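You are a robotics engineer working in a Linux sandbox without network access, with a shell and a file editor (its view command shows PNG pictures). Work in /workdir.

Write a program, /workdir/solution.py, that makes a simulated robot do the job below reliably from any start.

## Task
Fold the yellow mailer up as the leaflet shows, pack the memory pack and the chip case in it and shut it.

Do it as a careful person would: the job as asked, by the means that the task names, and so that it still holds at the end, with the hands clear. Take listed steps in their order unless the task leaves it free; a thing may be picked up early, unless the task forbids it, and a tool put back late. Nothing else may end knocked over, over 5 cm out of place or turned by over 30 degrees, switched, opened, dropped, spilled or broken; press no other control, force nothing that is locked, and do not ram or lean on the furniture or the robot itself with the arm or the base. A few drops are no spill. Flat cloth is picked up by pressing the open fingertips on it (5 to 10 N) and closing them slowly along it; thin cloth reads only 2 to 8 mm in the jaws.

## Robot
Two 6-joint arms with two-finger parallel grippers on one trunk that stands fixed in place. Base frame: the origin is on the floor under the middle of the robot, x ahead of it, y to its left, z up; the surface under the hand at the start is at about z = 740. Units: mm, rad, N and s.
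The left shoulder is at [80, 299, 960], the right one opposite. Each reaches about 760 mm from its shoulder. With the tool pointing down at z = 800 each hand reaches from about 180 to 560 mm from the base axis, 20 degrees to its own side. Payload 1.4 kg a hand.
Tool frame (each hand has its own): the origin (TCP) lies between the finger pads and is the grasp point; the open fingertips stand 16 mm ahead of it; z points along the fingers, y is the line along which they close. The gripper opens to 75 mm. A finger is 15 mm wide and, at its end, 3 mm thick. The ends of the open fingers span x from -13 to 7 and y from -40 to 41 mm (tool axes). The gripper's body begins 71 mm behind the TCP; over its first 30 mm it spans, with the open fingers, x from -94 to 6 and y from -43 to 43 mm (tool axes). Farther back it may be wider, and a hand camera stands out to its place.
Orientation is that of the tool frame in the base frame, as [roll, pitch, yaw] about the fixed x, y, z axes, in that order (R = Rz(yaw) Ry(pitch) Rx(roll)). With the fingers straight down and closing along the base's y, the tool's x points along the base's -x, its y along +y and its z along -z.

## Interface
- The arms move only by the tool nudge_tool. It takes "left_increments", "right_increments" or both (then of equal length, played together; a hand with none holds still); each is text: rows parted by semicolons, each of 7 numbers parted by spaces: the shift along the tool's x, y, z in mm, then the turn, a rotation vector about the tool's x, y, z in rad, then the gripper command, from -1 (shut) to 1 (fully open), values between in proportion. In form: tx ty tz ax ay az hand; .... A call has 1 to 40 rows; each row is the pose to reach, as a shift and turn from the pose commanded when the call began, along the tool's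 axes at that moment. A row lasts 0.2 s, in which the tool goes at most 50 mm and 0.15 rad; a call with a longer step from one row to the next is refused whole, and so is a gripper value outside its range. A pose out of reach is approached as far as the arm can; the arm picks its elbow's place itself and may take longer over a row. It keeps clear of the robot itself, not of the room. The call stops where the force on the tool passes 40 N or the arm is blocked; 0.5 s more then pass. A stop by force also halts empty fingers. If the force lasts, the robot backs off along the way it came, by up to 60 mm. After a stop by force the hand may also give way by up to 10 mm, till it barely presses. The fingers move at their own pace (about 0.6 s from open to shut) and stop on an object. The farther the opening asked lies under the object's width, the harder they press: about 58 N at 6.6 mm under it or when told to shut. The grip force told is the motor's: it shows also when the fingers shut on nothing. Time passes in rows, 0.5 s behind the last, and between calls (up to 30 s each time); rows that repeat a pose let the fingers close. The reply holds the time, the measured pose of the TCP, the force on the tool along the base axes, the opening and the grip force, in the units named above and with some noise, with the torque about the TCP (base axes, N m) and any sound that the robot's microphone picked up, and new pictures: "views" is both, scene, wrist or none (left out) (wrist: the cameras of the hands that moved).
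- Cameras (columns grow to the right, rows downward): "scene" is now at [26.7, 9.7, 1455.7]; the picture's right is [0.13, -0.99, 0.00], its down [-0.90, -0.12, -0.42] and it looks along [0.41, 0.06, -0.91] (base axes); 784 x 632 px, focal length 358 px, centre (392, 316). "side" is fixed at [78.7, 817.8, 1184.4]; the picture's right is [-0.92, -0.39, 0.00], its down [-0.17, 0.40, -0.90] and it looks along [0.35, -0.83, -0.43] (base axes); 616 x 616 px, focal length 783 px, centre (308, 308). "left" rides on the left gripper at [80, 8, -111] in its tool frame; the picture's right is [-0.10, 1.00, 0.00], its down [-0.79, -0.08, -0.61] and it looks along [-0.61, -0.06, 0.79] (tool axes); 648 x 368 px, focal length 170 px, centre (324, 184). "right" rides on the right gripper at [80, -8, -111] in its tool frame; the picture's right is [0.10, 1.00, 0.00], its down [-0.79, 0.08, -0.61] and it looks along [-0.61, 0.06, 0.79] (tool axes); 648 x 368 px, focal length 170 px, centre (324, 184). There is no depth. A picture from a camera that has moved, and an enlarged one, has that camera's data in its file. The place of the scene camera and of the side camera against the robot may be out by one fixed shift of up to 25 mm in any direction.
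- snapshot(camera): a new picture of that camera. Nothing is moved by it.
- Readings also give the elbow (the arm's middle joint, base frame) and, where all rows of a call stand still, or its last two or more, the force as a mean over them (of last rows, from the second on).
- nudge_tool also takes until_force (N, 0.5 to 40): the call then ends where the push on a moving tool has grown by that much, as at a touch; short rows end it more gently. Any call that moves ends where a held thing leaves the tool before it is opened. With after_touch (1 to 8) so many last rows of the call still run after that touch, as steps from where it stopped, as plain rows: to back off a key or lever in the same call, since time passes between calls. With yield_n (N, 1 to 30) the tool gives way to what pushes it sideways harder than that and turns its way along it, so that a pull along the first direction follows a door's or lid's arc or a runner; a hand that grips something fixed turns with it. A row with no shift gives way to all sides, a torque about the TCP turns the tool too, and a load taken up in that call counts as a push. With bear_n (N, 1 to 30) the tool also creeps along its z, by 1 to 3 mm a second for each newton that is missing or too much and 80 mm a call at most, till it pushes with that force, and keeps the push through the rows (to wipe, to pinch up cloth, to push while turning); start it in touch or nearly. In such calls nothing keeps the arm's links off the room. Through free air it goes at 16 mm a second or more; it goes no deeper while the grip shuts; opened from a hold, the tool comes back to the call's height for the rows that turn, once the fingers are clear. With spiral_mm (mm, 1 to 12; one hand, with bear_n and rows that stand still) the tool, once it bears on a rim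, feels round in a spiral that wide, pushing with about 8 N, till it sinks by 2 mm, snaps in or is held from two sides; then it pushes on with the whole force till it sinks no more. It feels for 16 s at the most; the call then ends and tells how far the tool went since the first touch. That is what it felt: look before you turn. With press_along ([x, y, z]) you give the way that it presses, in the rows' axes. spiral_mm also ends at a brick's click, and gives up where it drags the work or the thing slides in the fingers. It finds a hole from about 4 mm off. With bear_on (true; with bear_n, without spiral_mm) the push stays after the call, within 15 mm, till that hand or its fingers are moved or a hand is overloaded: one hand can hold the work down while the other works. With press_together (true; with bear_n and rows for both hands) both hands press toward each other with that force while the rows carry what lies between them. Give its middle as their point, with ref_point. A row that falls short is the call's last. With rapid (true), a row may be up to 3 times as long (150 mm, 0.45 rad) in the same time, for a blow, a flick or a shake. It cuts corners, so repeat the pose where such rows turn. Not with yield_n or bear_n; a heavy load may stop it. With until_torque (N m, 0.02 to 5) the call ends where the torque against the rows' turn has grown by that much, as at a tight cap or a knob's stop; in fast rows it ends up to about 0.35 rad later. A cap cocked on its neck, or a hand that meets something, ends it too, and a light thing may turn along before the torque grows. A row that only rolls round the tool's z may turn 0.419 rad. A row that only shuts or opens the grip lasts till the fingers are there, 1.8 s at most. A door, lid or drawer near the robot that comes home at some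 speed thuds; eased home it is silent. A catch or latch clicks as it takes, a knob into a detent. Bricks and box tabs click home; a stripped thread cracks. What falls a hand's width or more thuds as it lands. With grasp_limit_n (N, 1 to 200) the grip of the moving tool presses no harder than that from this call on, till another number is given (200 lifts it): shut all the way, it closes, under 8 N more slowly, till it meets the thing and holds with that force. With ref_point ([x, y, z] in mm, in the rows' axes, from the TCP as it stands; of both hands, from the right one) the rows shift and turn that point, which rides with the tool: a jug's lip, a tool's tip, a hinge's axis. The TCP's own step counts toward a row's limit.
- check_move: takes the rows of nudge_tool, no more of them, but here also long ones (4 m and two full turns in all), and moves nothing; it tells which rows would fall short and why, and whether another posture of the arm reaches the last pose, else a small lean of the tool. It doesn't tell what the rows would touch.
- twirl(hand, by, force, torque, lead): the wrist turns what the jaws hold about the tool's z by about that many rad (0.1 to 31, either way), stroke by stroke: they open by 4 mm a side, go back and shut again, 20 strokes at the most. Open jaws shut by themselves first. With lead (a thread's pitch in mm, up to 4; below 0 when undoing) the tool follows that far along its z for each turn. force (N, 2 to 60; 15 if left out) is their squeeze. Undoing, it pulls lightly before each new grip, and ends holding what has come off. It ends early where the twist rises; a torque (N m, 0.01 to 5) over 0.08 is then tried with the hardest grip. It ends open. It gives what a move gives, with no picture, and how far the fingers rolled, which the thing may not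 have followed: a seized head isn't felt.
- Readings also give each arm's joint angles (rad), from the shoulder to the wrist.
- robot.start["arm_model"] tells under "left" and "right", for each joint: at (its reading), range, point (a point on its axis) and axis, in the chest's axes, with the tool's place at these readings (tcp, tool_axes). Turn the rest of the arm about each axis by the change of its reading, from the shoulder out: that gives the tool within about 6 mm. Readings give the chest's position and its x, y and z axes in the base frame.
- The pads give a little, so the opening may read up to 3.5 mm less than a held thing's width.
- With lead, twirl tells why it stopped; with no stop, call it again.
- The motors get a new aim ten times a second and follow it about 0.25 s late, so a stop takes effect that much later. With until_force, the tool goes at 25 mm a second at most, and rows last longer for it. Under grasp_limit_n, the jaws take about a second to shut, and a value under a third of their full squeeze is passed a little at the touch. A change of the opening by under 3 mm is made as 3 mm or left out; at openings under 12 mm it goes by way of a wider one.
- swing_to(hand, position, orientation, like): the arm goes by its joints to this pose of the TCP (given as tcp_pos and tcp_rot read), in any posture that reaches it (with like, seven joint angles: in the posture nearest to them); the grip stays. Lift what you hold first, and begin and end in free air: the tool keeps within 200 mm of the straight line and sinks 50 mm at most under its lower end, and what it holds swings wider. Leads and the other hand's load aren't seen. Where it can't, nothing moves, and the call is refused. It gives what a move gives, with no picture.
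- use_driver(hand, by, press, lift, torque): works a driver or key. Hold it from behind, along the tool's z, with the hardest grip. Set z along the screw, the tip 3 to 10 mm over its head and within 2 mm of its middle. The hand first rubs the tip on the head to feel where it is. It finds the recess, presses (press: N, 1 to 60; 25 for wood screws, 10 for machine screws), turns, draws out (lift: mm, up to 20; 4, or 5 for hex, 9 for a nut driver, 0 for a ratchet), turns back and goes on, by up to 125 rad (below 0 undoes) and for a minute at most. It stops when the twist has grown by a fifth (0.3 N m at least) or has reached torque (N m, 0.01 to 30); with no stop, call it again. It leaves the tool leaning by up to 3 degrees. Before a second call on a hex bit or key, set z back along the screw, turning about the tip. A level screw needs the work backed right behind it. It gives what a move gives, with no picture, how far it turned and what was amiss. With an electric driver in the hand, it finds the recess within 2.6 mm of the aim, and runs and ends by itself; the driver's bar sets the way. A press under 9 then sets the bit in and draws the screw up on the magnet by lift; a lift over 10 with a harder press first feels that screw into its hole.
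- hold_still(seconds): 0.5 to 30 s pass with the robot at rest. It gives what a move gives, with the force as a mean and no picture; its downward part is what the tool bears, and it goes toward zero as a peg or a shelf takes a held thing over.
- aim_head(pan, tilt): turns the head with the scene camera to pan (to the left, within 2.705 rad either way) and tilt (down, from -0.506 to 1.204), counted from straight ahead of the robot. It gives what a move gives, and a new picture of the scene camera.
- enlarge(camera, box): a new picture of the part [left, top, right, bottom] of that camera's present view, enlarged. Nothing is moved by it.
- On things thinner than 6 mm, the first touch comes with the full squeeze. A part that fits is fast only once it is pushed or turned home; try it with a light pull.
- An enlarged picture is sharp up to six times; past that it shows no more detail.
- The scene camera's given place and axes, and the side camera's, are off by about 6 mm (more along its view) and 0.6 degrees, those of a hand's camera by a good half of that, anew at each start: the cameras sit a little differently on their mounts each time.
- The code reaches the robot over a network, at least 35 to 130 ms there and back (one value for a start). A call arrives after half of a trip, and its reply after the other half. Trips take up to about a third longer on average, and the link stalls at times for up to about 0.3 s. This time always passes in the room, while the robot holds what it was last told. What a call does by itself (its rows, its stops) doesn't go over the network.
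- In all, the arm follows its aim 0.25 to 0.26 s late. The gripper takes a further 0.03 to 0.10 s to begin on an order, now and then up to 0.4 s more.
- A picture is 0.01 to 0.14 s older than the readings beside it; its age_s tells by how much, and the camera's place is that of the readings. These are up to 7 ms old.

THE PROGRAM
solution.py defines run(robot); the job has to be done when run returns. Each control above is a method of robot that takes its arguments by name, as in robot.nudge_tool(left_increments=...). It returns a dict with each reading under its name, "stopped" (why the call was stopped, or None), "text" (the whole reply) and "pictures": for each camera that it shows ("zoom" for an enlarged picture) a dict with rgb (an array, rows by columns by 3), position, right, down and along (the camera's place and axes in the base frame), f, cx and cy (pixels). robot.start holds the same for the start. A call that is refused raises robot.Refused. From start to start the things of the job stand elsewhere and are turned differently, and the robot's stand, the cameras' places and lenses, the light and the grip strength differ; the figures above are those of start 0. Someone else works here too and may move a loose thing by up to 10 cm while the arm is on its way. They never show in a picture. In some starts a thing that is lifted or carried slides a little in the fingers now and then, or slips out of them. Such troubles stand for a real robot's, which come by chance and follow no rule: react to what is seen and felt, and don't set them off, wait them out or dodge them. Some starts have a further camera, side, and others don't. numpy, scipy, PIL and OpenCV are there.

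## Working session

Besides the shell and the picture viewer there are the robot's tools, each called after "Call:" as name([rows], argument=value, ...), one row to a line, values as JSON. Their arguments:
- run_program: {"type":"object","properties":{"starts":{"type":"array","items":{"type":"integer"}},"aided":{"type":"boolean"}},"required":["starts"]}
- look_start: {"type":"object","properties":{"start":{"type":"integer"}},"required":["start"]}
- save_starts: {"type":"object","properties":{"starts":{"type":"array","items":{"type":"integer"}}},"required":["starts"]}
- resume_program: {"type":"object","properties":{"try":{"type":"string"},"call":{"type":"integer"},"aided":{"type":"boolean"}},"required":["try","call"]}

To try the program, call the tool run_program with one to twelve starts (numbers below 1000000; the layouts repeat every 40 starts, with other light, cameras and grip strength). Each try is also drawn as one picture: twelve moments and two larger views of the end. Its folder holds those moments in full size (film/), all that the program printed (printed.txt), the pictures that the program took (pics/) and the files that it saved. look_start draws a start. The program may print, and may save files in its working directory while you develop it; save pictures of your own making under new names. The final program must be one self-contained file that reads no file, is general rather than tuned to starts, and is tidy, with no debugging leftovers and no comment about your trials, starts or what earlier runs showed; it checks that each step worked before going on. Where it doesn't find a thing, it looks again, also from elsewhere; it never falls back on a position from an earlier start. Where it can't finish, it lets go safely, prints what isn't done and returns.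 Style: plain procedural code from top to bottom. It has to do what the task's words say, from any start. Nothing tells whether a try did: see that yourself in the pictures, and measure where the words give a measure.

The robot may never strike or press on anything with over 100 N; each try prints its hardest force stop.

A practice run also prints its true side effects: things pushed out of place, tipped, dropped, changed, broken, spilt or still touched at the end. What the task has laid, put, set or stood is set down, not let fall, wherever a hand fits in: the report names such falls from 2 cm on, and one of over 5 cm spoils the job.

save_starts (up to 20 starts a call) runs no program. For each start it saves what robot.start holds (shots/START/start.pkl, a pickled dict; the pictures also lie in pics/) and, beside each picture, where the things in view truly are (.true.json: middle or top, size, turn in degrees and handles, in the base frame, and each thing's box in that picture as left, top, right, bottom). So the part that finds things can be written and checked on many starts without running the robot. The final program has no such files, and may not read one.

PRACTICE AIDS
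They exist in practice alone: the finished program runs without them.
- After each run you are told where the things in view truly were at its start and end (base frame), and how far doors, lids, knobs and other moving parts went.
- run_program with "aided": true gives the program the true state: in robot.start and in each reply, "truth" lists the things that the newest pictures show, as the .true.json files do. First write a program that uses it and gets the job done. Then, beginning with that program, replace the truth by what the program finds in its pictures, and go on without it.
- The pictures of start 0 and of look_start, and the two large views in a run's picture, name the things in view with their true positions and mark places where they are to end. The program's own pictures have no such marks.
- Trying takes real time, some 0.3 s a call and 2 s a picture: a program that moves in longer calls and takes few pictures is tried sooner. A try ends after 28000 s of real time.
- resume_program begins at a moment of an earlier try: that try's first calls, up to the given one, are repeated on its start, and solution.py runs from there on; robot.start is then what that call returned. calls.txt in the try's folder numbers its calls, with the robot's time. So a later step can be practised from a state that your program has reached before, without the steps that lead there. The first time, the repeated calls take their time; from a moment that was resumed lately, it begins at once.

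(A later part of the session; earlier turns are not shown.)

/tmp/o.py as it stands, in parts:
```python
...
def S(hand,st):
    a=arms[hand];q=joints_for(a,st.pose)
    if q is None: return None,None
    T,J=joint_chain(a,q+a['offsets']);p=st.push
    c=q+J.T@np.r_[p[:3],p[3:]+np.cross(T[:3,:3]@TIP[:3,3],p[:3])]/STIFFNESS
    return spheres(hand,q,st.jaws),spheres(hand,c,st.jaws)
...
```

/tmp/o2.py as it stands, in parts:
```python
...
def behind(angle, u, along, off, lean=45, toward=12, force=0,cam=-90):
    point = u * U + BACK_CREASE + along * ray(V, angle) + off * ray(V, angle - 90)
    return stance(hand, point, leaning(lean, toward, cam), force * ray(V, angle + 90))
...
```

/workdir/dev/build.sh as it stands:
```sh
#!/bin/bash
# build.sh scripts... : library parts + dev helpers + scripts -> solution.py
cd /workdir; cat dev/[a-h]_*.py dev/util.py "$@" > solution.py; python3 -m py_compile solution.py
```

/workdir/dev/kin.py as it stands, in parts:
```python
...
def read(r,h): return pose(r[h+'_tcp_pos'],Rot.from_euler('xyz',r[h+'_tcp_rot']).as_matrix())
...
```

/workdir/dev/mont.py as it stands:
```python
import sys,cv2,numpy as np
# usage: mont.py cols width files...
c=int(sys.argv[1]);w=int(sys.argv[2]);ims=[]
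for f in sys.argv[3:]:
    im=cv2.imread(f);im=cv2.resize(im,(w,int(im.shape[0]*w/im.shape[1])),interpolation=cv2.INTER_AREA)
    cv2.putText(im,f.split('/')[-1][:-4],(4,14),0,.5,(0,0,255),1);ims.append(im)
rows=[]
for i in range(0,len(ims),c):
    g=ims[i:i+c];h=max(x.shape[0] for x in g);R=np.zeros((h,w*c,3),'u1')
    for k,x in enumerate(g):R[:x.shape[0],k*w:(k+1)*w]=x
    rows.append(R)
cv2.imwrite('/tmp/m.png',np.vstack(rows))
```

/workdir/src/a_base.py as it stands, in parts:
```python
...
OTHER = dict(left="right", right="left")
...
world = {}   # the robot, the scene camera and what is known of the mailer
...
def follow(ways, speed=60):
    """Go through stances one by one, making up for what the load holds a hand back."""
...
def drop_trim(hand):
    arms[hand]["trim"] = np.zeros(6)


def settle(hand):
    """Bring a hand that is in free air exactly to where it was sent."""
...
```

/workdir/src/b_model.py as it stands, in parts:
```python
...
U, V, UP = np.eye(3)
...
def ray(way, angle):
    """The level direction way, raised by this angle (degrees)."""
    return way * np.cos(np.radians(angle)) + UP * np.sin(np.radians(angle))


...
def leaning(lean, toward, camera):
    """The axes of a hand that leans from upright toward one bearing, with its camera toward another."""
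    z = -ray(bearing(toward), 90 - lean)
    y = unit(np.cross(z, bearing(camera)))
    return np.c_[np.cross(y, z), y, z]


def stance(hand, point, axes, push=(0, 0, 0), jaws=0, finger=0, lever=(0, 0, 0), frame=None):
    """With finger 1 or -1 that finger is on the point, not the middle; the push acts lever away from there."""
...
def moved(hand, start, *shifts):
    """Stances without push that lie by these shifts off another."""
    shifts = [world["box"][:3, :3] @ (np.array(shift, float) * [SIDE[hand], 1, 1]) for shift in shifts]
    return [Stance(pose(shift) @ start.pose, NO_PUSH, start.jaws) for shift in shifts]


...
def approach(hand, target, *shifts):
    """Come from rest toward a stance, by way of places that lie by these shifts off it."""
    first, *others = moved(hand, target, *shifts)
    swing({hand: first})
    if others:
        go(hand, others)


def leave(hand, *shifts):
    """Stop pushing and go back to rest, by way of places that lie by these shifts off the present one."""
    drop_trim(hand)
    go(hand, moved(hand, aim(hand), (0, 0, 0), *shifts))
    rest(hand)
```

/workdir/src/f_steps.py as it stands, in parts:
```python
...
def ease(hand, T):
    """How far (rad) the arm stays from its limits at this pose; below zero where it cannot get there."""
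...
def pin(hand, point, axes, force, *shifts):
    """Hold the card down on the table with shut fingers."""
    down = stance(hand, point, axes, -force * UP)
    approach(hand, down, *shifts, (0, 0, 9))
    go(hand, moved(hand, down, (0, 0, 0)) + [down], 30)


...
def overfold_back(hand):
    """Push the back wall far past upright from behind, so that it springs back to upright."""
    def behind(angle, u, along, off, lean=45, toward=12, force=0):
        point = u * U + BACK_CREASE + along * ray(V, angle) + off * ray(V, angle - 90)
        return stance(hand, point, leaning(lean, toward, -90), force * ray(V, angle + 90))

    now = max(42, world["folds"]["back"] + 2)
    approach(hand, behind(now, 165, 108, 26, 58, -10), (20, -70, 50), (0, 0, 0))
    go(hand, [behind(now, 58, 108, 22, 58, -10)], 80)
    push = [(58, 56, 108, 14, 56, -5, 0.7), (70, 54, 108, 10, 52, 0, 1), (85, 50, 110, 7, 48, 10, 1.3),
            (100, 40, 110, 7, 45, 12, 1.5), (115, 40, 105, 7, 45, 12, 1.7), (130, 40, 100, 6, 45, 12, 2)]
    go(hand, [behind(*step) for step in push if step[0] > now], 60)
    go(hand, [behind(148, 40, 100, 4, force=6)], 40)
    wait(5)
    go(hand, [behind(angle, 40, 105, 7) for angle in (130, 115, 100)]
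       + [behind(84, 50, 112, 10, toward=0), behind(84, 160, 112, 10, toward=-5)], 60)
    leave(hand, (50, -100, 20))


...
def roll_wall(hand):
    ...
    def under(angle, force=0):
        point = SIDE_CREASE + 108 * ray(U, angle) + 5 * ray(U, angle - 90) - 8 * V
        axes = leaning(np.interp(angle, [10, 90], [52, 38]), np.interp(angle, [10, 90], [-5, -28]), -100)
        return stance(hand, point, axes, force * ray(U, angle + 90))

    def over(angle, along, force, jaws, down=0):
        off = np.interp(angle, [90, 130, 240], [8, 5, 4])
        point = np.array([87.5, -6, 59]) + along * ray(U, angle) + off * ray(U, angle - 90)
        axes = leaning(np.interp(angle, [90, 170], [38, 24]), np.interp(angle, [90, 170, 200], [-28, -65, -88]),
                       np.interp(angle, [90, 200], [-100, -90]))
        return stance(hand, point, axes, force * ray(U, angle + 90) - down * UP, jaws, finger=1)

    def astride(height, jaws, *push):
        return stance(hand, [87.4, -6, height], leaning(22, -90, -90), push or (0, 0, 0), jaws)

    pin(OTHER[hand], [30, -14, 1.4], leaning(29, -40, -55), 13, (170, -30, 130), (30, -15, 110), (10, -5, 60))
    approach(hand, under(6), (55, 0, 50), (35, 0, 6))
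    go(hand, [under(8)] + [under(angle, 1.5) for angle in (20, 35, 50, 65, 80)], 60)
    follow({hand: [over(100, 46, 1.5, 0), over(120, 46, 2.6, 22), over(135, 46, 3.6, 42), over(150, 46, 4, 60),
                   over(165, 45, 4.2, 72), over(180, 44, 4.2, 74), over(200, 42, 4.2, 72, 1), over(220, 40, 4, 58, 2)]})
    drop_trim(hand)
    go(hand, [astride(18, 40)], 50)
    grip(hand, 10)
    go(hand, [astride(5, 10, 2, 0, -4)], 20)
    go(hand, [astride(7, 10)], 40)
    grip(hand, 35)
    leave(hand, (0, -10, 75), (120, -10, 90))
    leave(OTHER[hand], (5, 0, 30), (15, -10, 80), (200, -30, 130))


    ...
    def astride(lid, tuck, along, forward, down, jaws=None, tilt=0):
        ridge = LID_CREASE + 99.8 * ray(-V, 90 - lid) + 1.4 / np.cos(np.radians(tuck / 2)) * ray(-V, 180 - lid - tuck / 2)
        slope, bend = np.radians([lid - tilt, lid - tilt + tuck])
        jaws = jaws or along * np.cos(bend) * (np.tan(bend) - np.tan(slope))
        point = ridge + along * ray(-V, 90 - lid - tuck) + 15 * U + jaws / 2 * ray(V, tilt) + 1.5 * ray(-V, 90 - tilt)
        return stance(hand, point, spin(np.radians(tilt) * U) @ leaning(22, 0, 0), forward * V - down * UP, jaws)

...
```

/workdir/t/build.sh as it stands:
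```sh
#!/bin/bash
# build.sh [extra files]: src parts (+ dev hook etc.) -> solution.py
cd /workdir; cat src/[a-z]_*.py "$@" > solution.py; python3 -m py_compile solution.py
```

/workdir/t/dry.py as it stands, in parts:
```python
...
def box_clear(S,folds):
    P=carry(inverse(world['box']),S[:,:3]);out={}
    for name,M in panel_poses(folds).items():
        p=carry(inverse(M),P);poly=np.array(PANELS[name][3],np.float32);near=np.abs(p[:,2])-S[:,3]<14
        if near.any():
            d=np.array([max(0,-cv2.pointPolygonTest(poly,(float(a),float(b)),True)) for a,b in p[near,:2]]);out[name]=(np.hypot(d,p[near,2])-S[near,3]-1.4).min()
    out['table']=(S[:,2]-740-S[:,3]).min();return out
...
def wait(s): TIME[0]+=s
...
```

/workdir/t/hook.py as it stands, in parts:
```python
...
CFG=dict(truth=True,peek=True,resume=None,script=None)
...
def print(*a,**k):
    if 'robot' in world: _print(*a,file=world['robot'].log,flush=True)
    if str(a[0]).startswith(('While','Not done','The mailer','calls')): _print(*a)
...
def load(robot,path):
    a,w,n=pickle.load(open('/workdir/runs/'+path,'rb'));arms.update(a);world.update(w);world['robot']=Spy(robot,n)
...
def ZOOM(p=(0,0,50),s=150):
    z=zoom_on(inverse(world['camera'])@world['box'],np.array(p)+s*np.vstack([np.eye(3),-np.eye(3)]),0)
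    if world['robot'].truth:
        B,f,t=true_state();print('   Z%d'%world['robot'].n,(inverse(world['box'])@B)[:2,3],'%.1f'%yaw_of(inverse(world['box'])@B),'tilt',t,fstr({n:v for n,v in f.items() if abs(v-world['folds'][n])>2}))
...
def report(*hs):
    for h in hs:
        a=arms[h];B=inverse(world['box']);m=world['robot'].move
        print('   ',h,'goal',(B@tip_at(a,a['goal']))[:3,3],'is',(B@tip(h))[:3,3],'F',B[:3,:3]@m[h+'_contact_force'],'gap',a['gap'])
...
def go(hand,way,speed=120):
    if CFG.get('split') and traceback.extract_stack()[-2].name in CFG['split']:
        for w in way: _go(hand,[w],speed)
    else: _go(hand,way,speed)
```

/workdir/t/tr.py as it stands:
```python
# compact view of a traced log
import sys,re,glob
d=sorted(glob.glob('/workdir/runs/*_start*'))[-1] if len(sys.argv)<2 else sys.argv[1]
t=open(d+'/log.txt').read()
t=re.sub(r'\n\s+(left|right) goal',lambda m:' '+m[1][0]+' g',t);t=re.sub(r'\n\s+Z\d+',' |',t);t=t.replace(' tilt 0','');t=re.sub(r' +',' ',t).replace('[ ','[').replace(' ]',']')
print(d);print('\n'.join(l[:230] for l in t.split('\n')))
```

Call:
resume_program(try="083_start7", call=135, aided=true)

```text
start 7: the program ran to its end; ended at 290 s after 39 calls; force stops 0; side effects: mailer left side is still touched; picture: runs/086_start7/film.png
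truly, at the start (base frame, mm): yellow mailer middle [480.0, -106.0, 741.0], turned -93.0 degrees; memory pack middle [490.0, 266.0, 748.0], turned -39.0 degrees; yellow mailer inside top [484.0, -106.0, 743.0], turned -93.0 degrees; chip case middle [469.0, -394.0, 748.0], turned 9.0 degrees; yellow mailer right front ear middle [395.0, -212.0, 741.0], turned to -0.0 degrees (shut 90.0, open 0.0); yellow mailer front wall middle [399.0, -102.0, 741.0], turned to 0.0 degrees (shut 90.0, open 0.0); yellow mailer right outer wall middle [474.0, -226.0, 741.0], turned to -0.0 degrees (shut 90.0, open 0.0); yellow mailer left front ear middle [406.0, 8.0, 741.0], turned to -0.0 degrees (shut 90.0, open 0.0); yellow mailer right wall top middle [472.0, -259.0, 741.0], turned to -0.0 degrees (shut 90.0, open 0.0); yellow mailer right inner wall middle [470.0, -291.0, 741.0], turned to -0.0 degrees (shut 90.0, open 0.0); yellow mailer left wall top middle [487.0, 47.0, 741.0], turned to -0.0 degrees (shut 90.0, open 0.0); yellow mailer left inner wall middle [489.0, 79.0, 741.0], turned to -0.0 degrees (shut 90.0, open 0.0); yellow mailer left outer wall middle [486.0, 15.0, 741.0], turned to -0.0 degrees (shut 90.0, open 0.0); yellow mailer right back ear middle [554.0, -220.0, 741.0], turned to 0.0 degrees (shut 90.0, open 0.0); yellow mailer back wall middle [561.0, -110.0, 741.0], turned to -0.0 degrees (shut 90.0, open 0.0); yellow mailer left back ear middle [565.0, 0.0, 741.0], turned to 0.0 degrees (shut 90.0, open 0.0)
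truly, at the end (base frame, mm): yellow mailer middle [373.0, -5.0, 742.0], turned -89.0 degrees; memory pack middle [406.0, 364.0, 748.0], turned 0.0 degrees; yellow mailer inside top [377.0, -4.0, 743.0], turned -89.0 degrees; chip case middle [469.0, -394.0, 748.0], turned 9.0 degrees; yellow mailer left wall top middle [371.0, 149.0, 741.0], turned to 2.3 degrees (shut 90.0, open 0.0); yellow mailer left outer wall middle [371.0, 116.0, 741.0], turned to -0.1 degrees (shut 90.0, open 0.0); yellow mailer left inner wall middle [370.0, 181.0, 743.0], turned to -0.0 degrees (shut 90.0, open 0.0); yellow mailer left front ear middle [299.0, 104.0, 760.0], turned to 0.9 degrees (shut 90.0, open 0.0); yellow mailer left back ear middle [427.0, 106.0, 769.0], turned to -0.9 degrees (shut 90.0, open 0.0); yellow mailer left lid wing middle [430.0, 97.0, 850.0], turned to 0.3 degrees (shut 90.0, open 0.0); yellow mailer front wall middle [300.0, -6.0, 761.0], turned to 41.7 degrees (shut 90.0, open 0.0); yellow mailer back wall middle [429.0, -4.0, 771.0], turned to 82.6 degrees (shut 90.0, open 0.0); yellow mailer lid middle [432.0, -4.0, 850.0], turned to 8.4 degrees (shut 90.0, open 0.0); yellow mailer tuck flap middle [430.0, -4.0, 926.0], turned to 0.5 degrees (shut 90.0, open 0.0); yellow mailer right front ear middle [303.0, -116.0, 760.0], turned to -0.0 degrees (shut 90.0, open 0.0); yellow mailer right back ear middle [431.0, -114.0, 769.0], turned to -0.9 degrees (shut 90.0, open 0.0)
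truly, parts that move: yellow mailer right front ear turns from 90 (shut) to 0 (open) degrees: -0 at the start, -0 to -0 on the way, -0 at the end; yellow mailer front wall turns from 90 (shut) to 0 (open) degrees: 0 at the start, -3.2 to 89.1 on the way, 41.7 at the end; yellow mailer right outer wall turns from 90 (shut) to 0 (open) degrees: -0 at the start, -1 to 2 on the way, 0.1 at the end; yellow mailer left front ear turns from 90 (shut) to 0 (open) degrees: -0 at the start, -0 to 1 on the way, 0.9 at the end; yellow mailer right wall top turns from 90 (shut) to 0 (open) degrees: -0 at the start, -0.4 to -0 on the way, -0.3 at the end; yellow mailer right inner wall turns from 90 (shut) to 0 (open) degrees: -0 at the start, -0 to 0.4 on the way, 0.1 at the end; yellow mailer left wall top turns from 90 (shut) to 0 (open) degrees: -0 at the start, -0 to 6.2 on the way, 2.3 at the end; yellow mailer left inner wall turns from 90 (shut) to 0 (open) degrees: -0 at the start, -0 to -0 on the way, -0 at the end
calls 174 clock 290.3 clicks 0
```

```bash
cd /workdir && python3 t/tr.py; python3 dev/mont.py 4 400 $(ls runs/086_start7/pics/*zoom.png | sed -n 2,13p)
```

```text
/workdir/runs/086_start7
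T139 overfold_back:797 r g [185. 79.2 102.9] is [183.9 79.2 99.7] F [-1.8 -6.4 1.4] gap 0.0 | [-0. -0.1] -0.0 
T141 overfold_back:797 r g [165. 149.2 52.9] is [162.9 150. 51.8] F [-1.5 -8.1 2.5] gap 0.0 | [-0. -0.1] -0.0 
T143 overfold_back:798 r g [58. 146.5 55.9] is [77.1 158.6 55.5] F [7.6 9.3 -3.3] gap 0.0 | [-0.6 0.7] 0.3 tilt 6 fr=42 ba=44 lo=3 lt=3 rw=-10
T145 overfold_back:801 r g [56. 120.6 84.2] is [69.5 132.2 87.3] F [4.3 8.3 -1.1] gap 0.0 | [-1.6 0.9] 0.5 tilt 9 fr=42 ba=49 lo=3 lt=6 rw=14
T147 overfold_back:801 r g [54. 97.8 98.1] is [55. 95.6 97.2] F [0.5 0.2 -4.] gap 0.0 | [-1.6 0.9] 0.5 tilt 7 fr=42 ba=66 lbe=-2 lo=3 lt=5 rw=24
T149 overfold_back:801 r g [50. 68.1 109.] is [52. 70.5 107.1] F [1.5 -6.7 -0.1] gap 0.0 | [-1.6 0.9] 0.5 tilt 7 fr=42 ba=81 li=2 lbe=-4 lo=3 lt=5 rw=13
T151 overfold_back:801 r g [40. 39.3 109.5] is [38.4 38.9 110.4] F [-1.1 8.6 -1.1] gap 0.0 | [-0.3 0.9] 0.4 fr=42 ba=99 li=4 lt=2 rw=13
T153 overfold_back:801 r g [40. 13.5 98.1] is [40.8 11.6 97.2] F [0.3 9.7 -2.1] gap 0.0 | [-0.3 0.9] 0.4 fr=42 ba=115 li=4 lt=2 rw=13
T155 overfold_back:801 r g [40. -8.2 80.5] is [41.4 -12.2 79.] F [-0. 7.6 -2.7] gap 0.0 | [-0.3 0.7] 0.3 fr=42 ba=131 li=4 lt=2 rw=13
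T157 overfold_back:802 r g [40. -31.2 56.4] is [42.2 -32.2 54.] F [0.4 6.4 1.3] gap 0.0 | [-0.3 0.7] 0.3 fr=42 ba=140 li=22 lbe=-7 lt=2 rbe=-7 rw=13
T160 overfold_back:804 r g [40. -10.6 84.9] is [40.1 -5.4 88.3] F [-0.7 -0.5 -4.1] gap 0.0 | [-0.1 0.3] 0.1 fr=42 ba=123 li=11 lt=2 rw=13
T162 overfold_back:804 r g [40. 13.5 98.1] is [39.6 17.7 100.4] F [0. -7.6 0.5] gap 0.0 | [-0.1 0.4] 0.2 fr=42 ba=109 li=10 lt=2 rw=13
T164 overfold_back:804 r g [40. 40.2 104.6] is [40.7 43.3 105.3] F [1.1 -9.3 0.1] gap 0.0 | [-0.1 0.4] 0.2 fr=42 ba=96 li=9 lt=2 rw=13
T166 overfold_back:804 r g [50. 73.2 110.3] is [48.9 74.2 112.1] F [-2.2 8.6 -1.8] gap 0.0 | [-0.1 0.4] 0.2 fr=42 ba=83 li=8 lt=2 rw=13
T168 overfold_back:804 r g [160. 73.2 110.3] is [162. 71.6 108.1] F [0.2 6.8 -2.2] gap 0.0 | [-0.1 0.4] 0.2 fr=42 ba=83 li=8 lt=2 rw=13
T170 overfold_back:806 r g [210. -26.8 130.3] is [210.9 -25.8 130.5] F [1. 6.4 -2.3] gap 0.0 | [0. 0.4] 0.2 fr=42 ba=83 li=8 lt=2 rw=13
T173 overfold_back:806 r g [479.5 -149. 190.] is [479.6 -149. 193.3] F [-0.7 -0.3 -4.7] gap 0.0 | [0.1 0.3] 0.1 fr=42 ba=83 li=8 lt=2 rw=13
calls 174 clock 290.3 clicks 0
```

View /tmp/m.png

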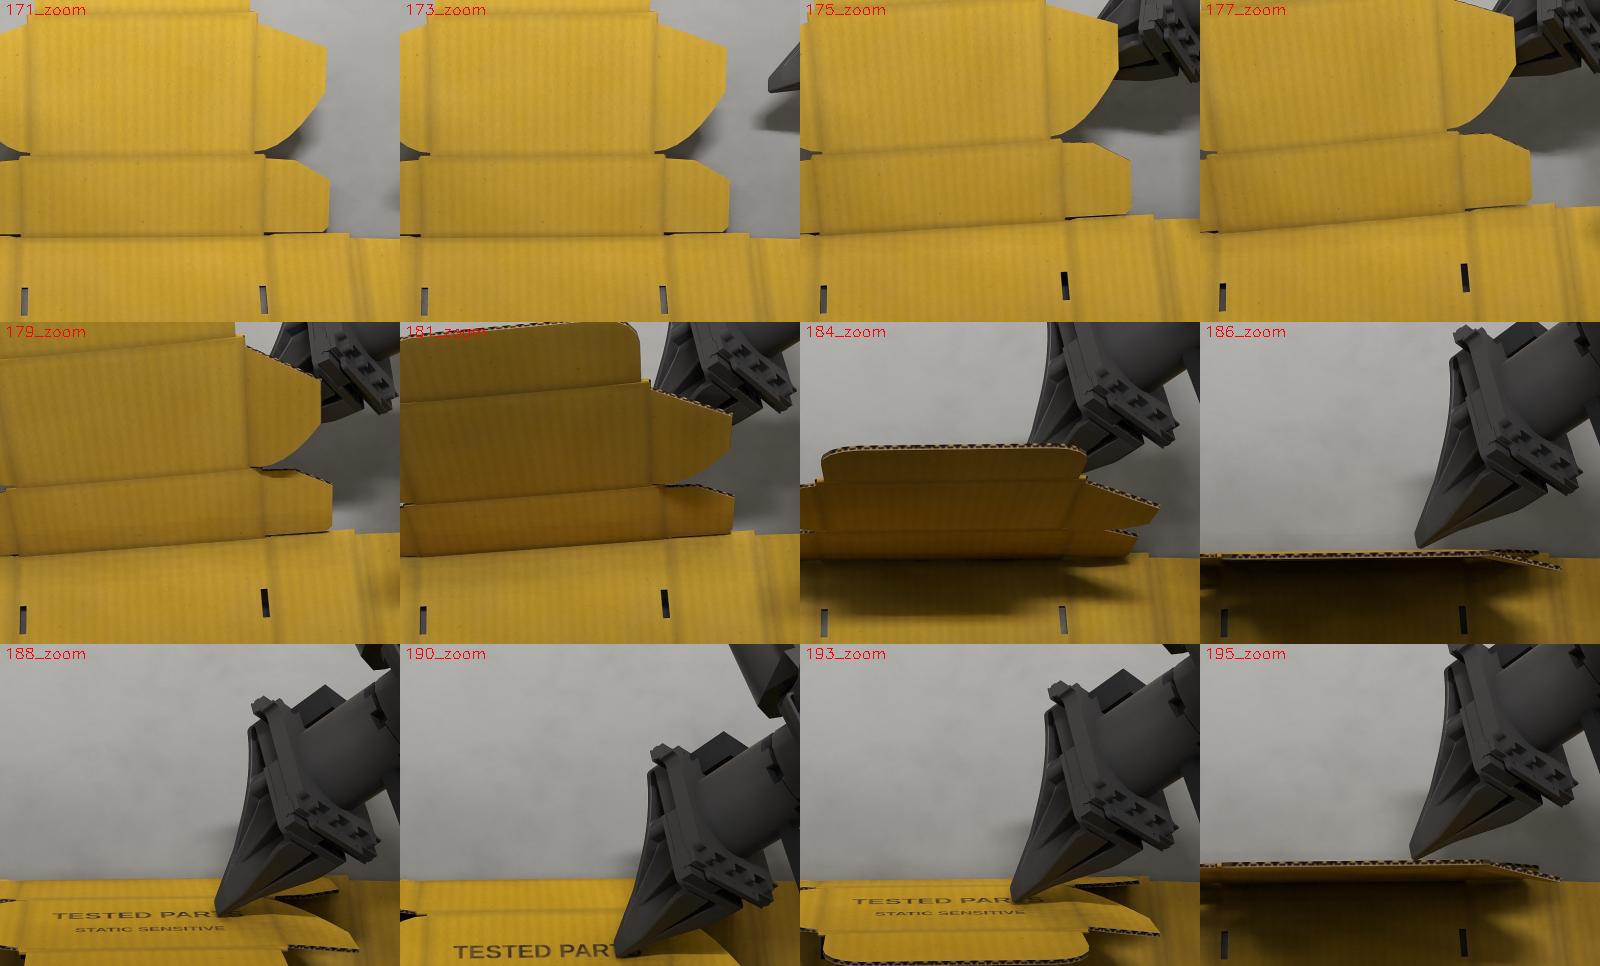

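```bash
cd /workdir && cat > /tmp/o3.py <<'EOF'
import sys;__name__='x';exec(open('/tmp/o2.py').read())
for ang in(39,55,70,85):
  world['folds']['back']=ang
  for along in(80,108):
   for lean,toward in((58,-10),(66,-10),(72,-10),(58,0),(66,0),(58,8),(50,8)):
    for off in range(2,60,2):
        w=behind(ang,62,along,off,lean,toward);s,c=S(hand,w)
        if s is None: break
        d=box_clear(s,world['folds'])
        if min(v for k,v in d.items() if k!='table')>0: break
    if s is not None: print(ang,along,lean,toward,'off',off,{k:int(v) for k,v in d.items() if v<14},'ease %.2f'%ease(hand,w.pose))
EOF
python3 /tmp/o3.py
```

```text
39 80 58 -10 off 58 {'right wing': -10, 'table': 4} ease 0.61
39 80 66 -10 off 58 {'right wing': -5, 'table': 4} ease 0.48
39 80 72 -10 off 40 {'right wing': 0, 'table': 7} ease 0.40
39 80 58 0 off 58 {'right wing': -12, 'table': 4} ease 0.54
39 80 66 0 off 58 {'right wing': -2, 'table': 3} ease 0.40
39 108 58 -10 off 58 {'right wing': -2} ease 0.61
39 108 66 -10 off 48 {'right wing': 1} ease 0.48
39 108 72 -10 off 42 {'right wing': 0} ease 0.39
39 108 58 0 off 46 {'right wing': 1} ease 0.47
39 108 66 0 off 40 {'right wing': 1} ease 0.40
55 80 58 -10 off 58 {'right wing': -7} ease 0.61
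55 80 66 -10 off 58 {'right wing': -2} ease 0.48
55 80 72 -10 off 38 {'right wing': 1} ease 0.40
55 80 58 0 off 50 {'right wing': 0} ease 0.54
55 80 66 0 off 46 {'right wing': 0} ease 0.41
55 80 58 8 off 32 {'right wing': 0} ease 0.52
55 80 50 8 off 38 {'right wing': 1} ease 0.48
55 108 58 -10 off 44 {'right wing': 1} ease 0.61
55 108 66 -10 off 40 {'right wing': 0} ease 0.48
55 108 72 -10 off 38 {'right wing': 1} ease 0.40
55 108 58 0 off 32 {'right wing': 1} ease 0.54
55 108 66 0 off 28 {'right wing': 0} ease 0.41
55 108 58 8 off 24 {'lid': 11, 'right wing': 1} ease 0.39
55 108 50 8 off 26 {'lid': 9, 'right wing': 0} ease 0.35
70 80 58 -10 off 42 {'right wing': 0} ease 0.61
70 80 66 -10 off 44 {'right wing': 0} ease 0.49
70 80 72 -10 off 30 {'right wing': 0} ease 0.40
70 80 58 0 off 26 {'right wing': 0} ease 0.55
70 80 66 0 off 22 {'lid': 11, 'right wing': 1} ease 0.41
70 80 58 8 off 16 {'lid': 7, 'right wing': 0} ease 0.53
70 80 50 8 off 20 {'lid': 9, 'right wing': 1} ease 0.66
70 108 58 -10 off 30 {'lid': 13, 'right wing': 0} ease 0.61
70 108 66 -10 off 30 {'right wing': 0} ease 0.49
70 108 72 -10 off 30 {'right wing': 0} ease 0.40
70 108 58 0 off 20 {'lid': 8, 'right wing': 0} ease 0.55
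70 108 66 0 off 20 {'lid': 9, 'right wing': 1} ease 0.41
70 108 58 8 off 14 {'lid': 5, 'right wing': 1} ease 0.53
70 108 50 8 off 14 {'lid': 3, 'right wing': 0} ease 0.56
85 80 58 -10 off 24 {'lid': 12, 'right wing': 0} ease 0.62
85 80 66 -10 off 24 {'lid': 12, 'right wing': 1} ease 0.50
85 80 72 -10 off 24 {'lid': 12, 'right wing': 1} ease 0.41
85 80 58 0 off 12 {'lid': 4, 'right wing': 0} ease 0.55
85 80 66 0 off 12 {'lid': 4, 'right wing': 1} ease 0.41
85 80 58 8 off 8 {'lid': 1, 'right wing': 2} ease 0.53
85 80 50 8 off 8 {'lid': 1, 'right wing': 2} ease 0.67
85 108 58 -10 off 20 {'lid': 8, 'right wing': 0} ease 0.62
85 108 66 -10 off 20 {'lid': 8, 'right wing': 0} ease 0.50
85 108 72 -10 off 22 {'lid': 11, 'right wing': 1} ease 0.41
85 108 58 0 off 10 {'lid': 2, 'right wing': 0} ease 0.55
85 108 66 0 off 10 {'lid': 2, 'right wing': 0} ease 0.41
85 108 58 8 off 8 {'lid': 1, 'right wing': 2} ease 0.53
85 108 50 8 off 8 {'lid': 1, 'right wing': 2} ease 0.67
```

```bash
cd /workdir && python3 - <<'EOF'
import json,glob
names=set()
for f in glob.glob('shots/*/pics/*.true.json'):
    for t in json.load(open(f))['things']: names.add(t['name'])
print(names)
EOF
python3 dev/mont.py 4 400 $(for s in 0 1 2 4 5 6 7 20; do ls shots/$s/pics/*side.png 2>/dev/null; done)
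```

```text
{'yellow mailer', 'yellow mailer left back ear', 'yellow mailer right back ear', 'yellow mailer left front ear', 'yellow mailer tuck flap', 'yellow mailer left inner wall', 'chip case', 'yellow mailer right wall top', 'memory pack', 'yellow mailer back wall', 'yellow mailer right outer wall', 'yellow mailer right lid wing', 'yellow mailer right front ear', 'yellow mailer inside', 'yellow mailer left lid wing', 'yellow mailer front wall', 'yellow mailer right inner wall', 'yellow mailer left outer wall', 'yellow mailer left wall top', 'yellow mailer lid'}
```

View /tmp/m.png

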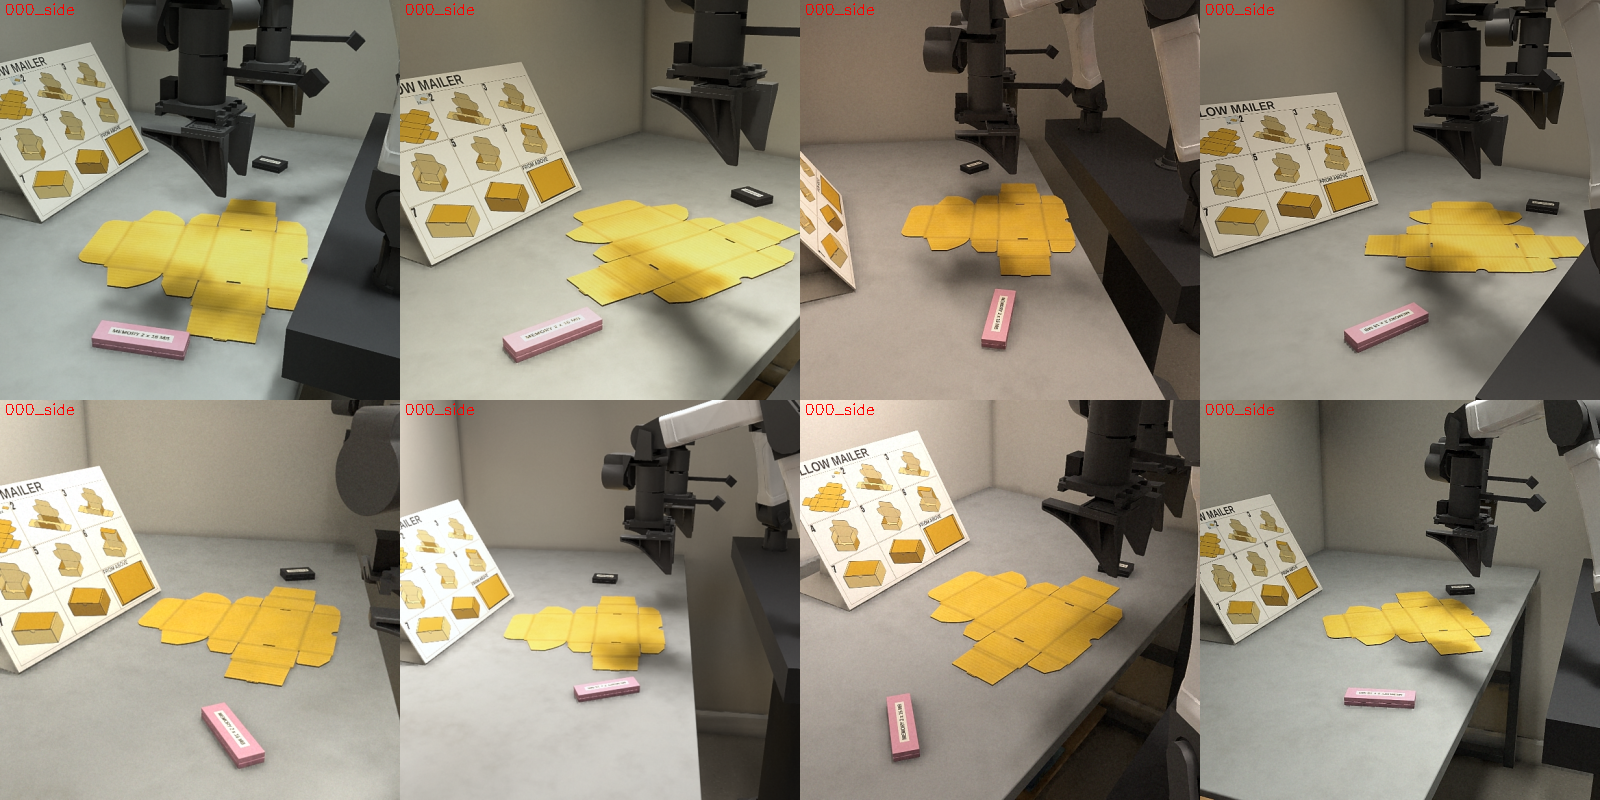

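```bash
cd /workdir && cat > /tmp/o3.py <<'EOF'
import sys;__name__='x';exec(open('/tmp/o2.py').read())
for ang,alongs in((39,(160,172)),(55,(160,172)),(70,(160,172)),(85,(140,160,172)),(100,(110,140))):
  world['folds']['back']=ang
  for along in alongs:
   for lean,toward in((58,-25),(58,-15),(66,-20),(66,-10),(58,-5),(50,8)):
    for off in range(2,60,2):
        w=behind(ang,58,along,off,lean,toward);s,c=S(hand,w)
        if s is None: break
        d=box_clear(s,world['folds'])
        if min(v for k,v in d.items() if k!='table')>0: break
    if s is not None: print(ang,along,lean,toward,'off',off,{k:int(v) for k,v in d.items() if v<20},'ease %.2f'%ease(hand,w.pose))
EOF
python3 /tmp/o3.py
```

```text
39 160 58 -25 off 24 {'lid': 0, 'tuck': 0, 'right wing': 4} ease 0.77
39 160 58 -15 off 22 {'lid': 2, 'tuck': 1, 'right wing': 8} ease 0.65
39 160 66 -20 off 22 {'lid': 1, 'tuck': 2, 'right wing': 5} ease 0.60
39 160 66 -10 off 16 {'lid': 0, 'tuck': 1, 'right wing': 6} ease 0.48
39 160 58 -5 off 18 {'lid': 3, 'tuck': 0, 'right wing': 9} ease 0.45
39 172 58 -25 off 24 {'lid': 9, 'tuck': 0, 'right wing': 15} ease 0.77
39 172 58 -15 off 22 {'lid': 11, 'tuck': 1, 'right wing': 18} ease 0.65
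39 172 66 -20 off 20 {'lid': 7, 'tuck': 0, 'right wing': 14} ease 0.60
39 172 66 -10 off 14 {'lid': 9, 'tuck': 0, 'right wing': 16} ease 0.48
39 172 58 -5 off 18 {'lid': 13, 'tuck': 0} ease 0.27
55 160 58 -25 off 24 {'lid': 4, 'tuck': 1, 'right wing': 9} ease 0.78
55 160 58 -15 off 20 {'lid': 4, 'tuck': 0, 'right wing': 10} ease 0.66
55 160 66 -20 off 20 {'lid': 2, 'tuck': 1, 'right wing': 7} ease 0.61
55 160 66 -10 off 14 {'lid': 1, 'tuck': 0, 'right wing': 8} ease 0.49
55 160 58 -5 off 16 {'lid': 5, 'tuck': 0, 'right wing': 12} ease 0.57
55 172 58 -25 off 24 {'lid': 13, 'tuck': 1, 'right wing': 19} ease 0.78
55 172 58 -15 off 20 {'lid': 14, 'tuck': 0} ease 0.66
55 172 66 -20 off 20 {'lid': 10, 'tuck': 1, 'right wing': 17} ease 0.61
55 172 66 -10 off 14 {'lid': 11, 'tuck': 0, 'right wing': 19} ease 0.49
55 172 58 -5 off 16 {'lid': 13, 'tuck': 0} ease 0.57
70 160 58 -25 off 22 {'lid': 6, 'tuck': 1, 'right wing': 12} ease 0.79
70 160 58 -15 off 18 {'lid': 6, 'tuck': 1, 'right wing': 13} ease 0.67
70 160 66 -20 off 18 {'lid': 3, 'tuck': 0, 'right wing': 9} ease 0.62
70 160 66 -10 off 12 {'lid': 2, 'tuck': 0, 'right wing': 9} ease 0.49
70 160 58 -5 off 12 {'lid': 4, 'tuck': 0, 'right wing': 12} ease 0.58
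70 160 50 8 off 12 {'lid': 4, 'tuck': 1, 'right wing': 15} ease 0.32
70 172 58 -25 off 22 {'lid': 15, 'tuck': 1} ease 0.79
70 172 58 -15 off 18 {'lid': 14, 'tuck': 1} ease 0.67
70 172 66 -20 off 18 {'lid': 13, 'tuck': 0} ease 0.62
70 172 66 -10 off 12 {'lid': 10, 'tuck': 0} ease 0.49
70 172 58 -5 off 12 {'lid': 11, 'tuck': 0} ease 0.58
70 172 50 8 off 12 {'lid': 11, 'tuck': 1} ease 0.23
85 140 58 -25 off 20 {'lid': 0, 'tuck': 3, 'right wing': 1} ease 0.81
85 140 58 -15 off 14 {'lid': 0, 'tuck': 2, 'right wing': 0} ease 0.68
85 140 66 -20 off 20 {'lid': 4, 'tuck': 7, 'right wing': 1} ease 0.63
85 140 66 -10 off 14 {'lid': 1, 'tuck': 6, 'right wing': 1} ease 0.50
85 140 58 -5 off 12 {'lid': 1, 'tuck': 3, 'right wing': 2} ease 0.59
85 140 50 8 off 8 {'lid': 1, 'tuck': 2, 'right wing': 3} ease 0.59
85 160 58 -25 off 18 {'lid': 7, 'tuck': 0, 'right wing': 14} ease 0.81
85 160 58 -15 off 14 {'lid': 5, 'tuck': 0, 'right wing': 13} ease 0.68
85 160 66 -20 off 14 {'lid': 3, 'tuck': 0, 'right wing': 11} ease 0.63
85 160 66 -10 off 12 {'lid': 3, 'tuck': 1, 'right wing': 11} ease 0.50
85 160 58 -5 off 10 {'lid': 3, 'tuck': 1, 'right wing': 13} ease 0.59
85 160 50 8 off 8 {'lid': 1, 'tuck': 1, 'right wing': 15} ease 0.52
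85 172 58 -25 off 18 {'lid': 15, 'tuck': 0} ease 0.81
85 172 58 -15 off 14 {'lid': 12, 'tuck': 0} ease 0.68
85 172 66 -20 off 14 {'lid': 12, 'tuck': 0} ease 0.63
85 172 66 -10 off 12 {'lid': 11, 'tuck': 1} ease 0.50
85 172 58 -5 off 10 {'lid': 10, 'tuck': 1} ease 0.58
85 172 50 8 off 8 {'lid': 10, 'tuck': 1} ease 0.47
100 110 58 -25 off 26 {'lid': 10, 'tuck': 19, 'right wing': 0} ease 0.82
100 110 58 -15 off 18 {'lid': 7, 'right wing': 1} ease 0.69
100 110 66 -20 off 28 {'lid': 15, 'right wing': 1} ease 0.64
100 110 66 -10 off 16 {'lid': 6, 'right wing': 1} ease 0.51
100 110 58 -5 off 8 {'lid': 0, 'right wing': 1} ease 0.59
100 110 50 8 off 8 {'lid': 1, 'right wing': 6} ease 0.67
100 140 58 -25 off 14 {'lid': 0, 'tuck': 1, 'right wing': 0} ease 0.83
100 140 58 -15 off 12 {'lid': 1, 'tuck': 3, 'right wing': 1} ease 0.69
100 140 66 -20 off 14 {'lid': 0, 'tuck': 3, 'right wing': 0} ease 0.65
100 140 66 -10 off 10 {'lid': 1, 'tuck': 4, 'right wing': 0} ease 0.51
100 140 58 -5 off 8 {'lid': 0, 'tuck': 3, 'right wing': 1} ease 0.59
100 140 50 8 off 8 {'lid': 1, 'tuck': 7, 'right wing': 6} ease 0.67
```

```bash
cd /workdir && python3 - <<'EOF'
s=open('src/f_steps.py').read()
def sub(a,b,new):
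    global s
    i=s.index(a);j=s.index(b,i);s=s[:i]+new+s[j:]
sub('''    approach(hand, behind(now, 165''','''    leave(hand, (50, -100, 20))''','''    approach(hand, behind(now, 150, 172, 32, 62, -15), (30, -70, 30), (0, 0, 0))
    go(hand, [behind(now, 58, 172, 32, 62, -15)], 80)
    push = [(55, 58, 172, 20, 62, -15, 1), (70, 56, 168, 15, 60, -10, 1.1), (85, 52, 152, 9, 54, 3, 1.2),
            (100, 44, 125, 7, 48, 10, 1.5), (115, 40, 98, 7, 45, 12, 1.9), (130, 40, 78, 6, 45, 12, 2.6)]
    go(hand, [behind(*step) for step in push if step[0] > now], 60)
    go(hand, [behind(148, 40, 72, 4, force=8.3)], 40)
    wait(5)
    go(hand, [behind(130, 40, 80, 7), behind(115, 40, 90, 7), behind(100, 40, 105, 7),
              behind(84, 50, 112, 10, toward=0), behind(84, 160, 112, 10, toward=-5)], 60)
''')
s=s.replace('''"""Push the back wall far past upright from behind, so that it springs back to upright."""''','''"""Lift the lid by the tuck flap's edge and push the back wall far past upright, so that it springs back to it."""''')
sub('''        point = np.array([87.5, -6, 59]) + along''','''        return stance(hand, point, axes, force * ray(U, angle + 90) - down''','''        point = np.array([87.5, -14, 59]) + along * ray(U, angle) + off * ray(U, angle - 90)
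        axes = leaning(np.interp(angle, [90, 170], [38, 32]), np.interp(angle, [90, 135, 180], [-40, -70, -88]),
                       np.interp(angle, [90, 200], [-100, -90]))
''')
s=s.replace("stance(hand, [87.4, -6, height], leaning(22, -90, -90)","stance(hand, [87.4, -5, height], leaning(31, -90, -90)")
s=s.replace("pin(OTHER[hand], [30, -14, 1.4], leaning(29, -40, -55), 13,","pin(OTHER[hand], [36, -13, 1.4], leaning(29, -44, -53), 13,")
s=s.replace("np.interp(angle, [10, 90], [-5, -28]), -100)","np.interp(angle, [10, 90], [-5, -36]), -100)").replace("+ 5 * ray(U, angle - 90) - 8 * V","+ 5 * ray(U, angle - 90) - 12 * V")
sub("    follow({hand: [over(100, 46","    drop_trim(hand)\n    go(hand, [astride(18, 40)], 50)",'''    follow({hand: [over(100, 42, 1.5, 0), over(120, 42, 2.6, 14), over(140, 40, 3.2, 32), over(160, 37, 4, 52),
                   over(180, 33, 4.5, 56), over(200, 31, 4.5, 52, 1), over(220, 32, 4, 44, 2)]})
''')
open('src/f_steps.py','w').write(s)
EOF
python3 t/dry.py "layout(3);get_ready();fold_tray();fill_and_shut()" | grep -v drag
cat > /tmp/c.py <<'EOF'
def _s():
    hand='left'
    for u,f in((85,17),(85,24),(82,17),(82,24)):
        def top(force): return stance(hand, [u, -10, 61], leaning(0, 0, -8), -force * UP)
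        if f==17 and u==85: approach(hand, top(0), (90, 0, 50), (0, 0, 25), (0, 0, 8))
        else: go(hand,moved(hand,top(0),(0,0,8)))
        settle(hand);print('PRESS',u,f)
        go(hand, [top(0), top(f), top(f)], 30);report(hand);ZOOM((-85,0,50),70)
        go(hand,moved(hand,top(0),(0,0,0),(0,0,8)));ZOOM((-85,0,50),70)
CFG.update(resume='083_start20/ck_268.pkl',script=_s)
EOF
t/build.sh t/hook.py /tmp/c.py
```

```text
  parked memory pack [405. 370.]
  ! roll_wall:288  l clr 41 base 35 j3 2.24 lim 0.82
  ! roll_wall:288  r clr 41 base 35 j3 2.24 lim 0.82
```

Call:
resume_program(try="083_start20", call=268, aided=true)

```text
start 20: the program ran to its end; ended at 603 s after 32 calls; force stops 0; side effects: mailer flap is still touched; picture: runs/087_start20/film.png
truly, at the start (base frame, mm): yellow mailer middle [488.0, -157.0, 741.0], turned -56.0 degrees; memory pack middle [450.0, 270.0, 748.0], turned 15.0 degrees; yellow mailer inside top [492.0, -155.0, 743.0], turned -56.0 degrees; chip case middle [481.0, -391.0, 748.0], turned 30.0 degrees; yellow mailer front wall middle [421.0, -202.0, 741.0], turned to 0.0 degrees (shut 90.0, open 0.0); yellow mailer left inner wall middle [386.0, -3.0, 741.0], turned to -0.0 degrees (shut 90.0, open 0.0); yellow mailer right front ear middle [483.0, -293.0, 741.0], turned to -0.0 degrees (shut 90.0, open 0.0); yellow mailer left wall top middle [403.0, -30.0, 741.0], turned to -0.0 degrees (shut 90.0, open 0.0); yellow mailer left front ear middle [361.0, -110.0, 741.0], turned to -0.0 degrees (shut 90.0, open 0.0); yellow mailer left outer wall middle [422.0, -57.0, 741.0], turned to -0.0 degrees (shut 90.0, open 0.0); yellow mailer right outer wall middle [555.0, -258.0, 741.0],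 turned to -0.0 degrees (shut 90.0, open 0.0); yellow mailer left back ear middle [494.0, -22.0, 741.0], turned to 0.0 degrees (shut 90.0, open 0.0); yellow mailer right wall top middle [574.0, -285.0, 741.0], turned to -0.0 degrees (shut 90.0, open 0.0); yellow mailer back wall middle [556.0, -112.0, 741.0], turned to -0.0 degrees (shut 90.0, open 0.0); yellow mailer right inner wall middle [591.0, -312.0, 741.0], turned to -0.0 degrees (shut 90.0, open 0.0); yellow mailer right back ear middle [616.0, -205.0, 741.0], turned to 0.0 degrees (shut 90.0, open 0.0)
truly, at the end (base frame, mm): yellow mailer middle [386.0, 3.0, 742.0], turned -88.0 degrees; memory pack middle [416.0, 370.0, 748.0], turned 0.0 degrees; yellow mailer inside top [390.0, 4.0, 743.0], turned -88.0 degrees; chip case middle [481.0, -391.0, 748.0], turned 30.0 degrees; yellow mailer left wall top middle [383.0, 91.0, 801.0], turned to 94.9 degrees (shut 90.0, open 0.0); yellow mailer left inner wall middle [383.0, 87.0, 772.0], turned to 84.4 degrees (shut 90.0, open 0.0); yellow mailer left outer wall middle [383.0, 94.0, 772.0], turned to 89.5 degrees (shut 90.0, open 0.0); yellow mailer left front ear middle [353.0, 90.0, 771.0], turned to 89.4 degrees (shut 90.0, open 0.0); yellow mailer left lid wing middle [432.0, 106.0, 850.0], turned to -1.6 degrees (shut 90.0, open 0.0); yellow mailer left back ear middle [413.0, 92.0, 770.0], turned to 89.4 degrees (shut 90.0, open 0.0); yellow mailer lid middle [436.0, 5.0, 850.0], turned to 6.6 degrees (shut 90.0, open 0.0); yellow mailer front wall middle [334.0, 1.0, 771.0], turned to 88.4 degrees (shut 90.0, open 0.0); yellow mailer back wall middle [439.0, 6.0, 771.0], turned to 88.4 degrees (shut 90.0, open 0.0); yellow mailer tuck flap middle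 [430.0, 5.0, 926.0], turned to 0.4 degrees (shut 90.0, open 0.0); yellow mailer right front ear middle [360.0, -86.0, 771.0], turned to 89.1 degrees (shut 90.0, open 0.0); yellow mailer right back ear middle [420.0, -83.0, 770.0], turned to 89.2 degrees (shut 90.0, open 0.0)
truly, parts that move: yellow mailer front wall turns from 90 (shut) to 0 (open) degrees: 0 at the start, -5 to 142.8 on the way, 88.4 at the end; yellow mailer left inner wall turns from 90 (shut) to 0 (open) degrees: -0 at the start, -0.1 to 110.3 on the way, 84.4 at the end; yellow mailer right front ear turns from 90 (shut) to 0 (open) degrees: -0 at the start, -13.1 to 155.7 on the way, 89.1 at the end; yellow mailer left wall top turns from 90 (shut) to 0 (open) degrees: -0 at the start, -0 to 95.3 on the way, 94.9 at the end; yellow mailer left front ear turns from 90 (shut) to 0 (open) degrees: -0 at the start, -13.1 to 156.2 on the way, 89.4 at the end; yellow mailer left outer wall turns from 90 (shut) to 0 (open) degrees: -0 at the start, -0.1 to 90.8 on the way, 89.5 at the end; yellow mailer right outer wall turns from 90 (shut) to 0 (open) degrees: -0 at the start, -1.1 to 16.7 on the way, 2.6 at the end; yellow mailer left back ear turns from 90 (shut) to 0 (open) degrees: 0 at the start, -11.7 to 156.2 on the way, 89.4 at the end
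calls 300 clock 602.9 clicks 1
```

```bash
cd /workdir && python3 t/tr.py; python3 dev/mont.py 4 400 $(ls runs/087_start20/pics/*zoom.png | sed -n 1,4p)
```

```text
/workdir/runs/087_start20
PRESS 85 17
 call 275 ['_s'] ['heard: click'] l g [-85. -10. 61.] is [-84.3 -12.4 59.7] F [0.7 1.5 21.5] gap 0.0 | [-0. -0.1] 0.0 lt=80 li=99 | [-0. -0.4] -0.1 fr=88 ba=88 lt=81 li=98
PRESS 85 24 l g [-85. -10. 61.] is [-85.7 -13.4 56.8] F [0.6 -0.3 25.9] gap 0.0 | [-0. -0.4] -0.1 fr=88 ba=88 lt=94 li=85 | [-0.3 -0.4] -0.1 fr=88 ba=88 lt=95 li=85
PRESS 82 17 l g [-82. -10. 61.] is [-84.5 -12.7 58.6] F [0.1 -1.1 19.] gap 0.0 | [-0.5 -0.4] -0.1 tilt 1 fr=88 ba=88 lt=95 li=85 | [-1.8 -0.4] -0.3 fr=88 ba=88 lt=95 li=85
PRESS 82 24 l g [-82. -10. 61.] is [-81.2 -10.1 57.3] F [-1.6 -2.8 27.2] gap 0.0 | [-1.8 -0.4] -0.3 fr=88 ba=88 lt=95 li=84 | [-1.8 -0.6] -0.8 fr=88 ba=88 lt=95 li=84
calls 300 clock 602.9 clicks 1
```

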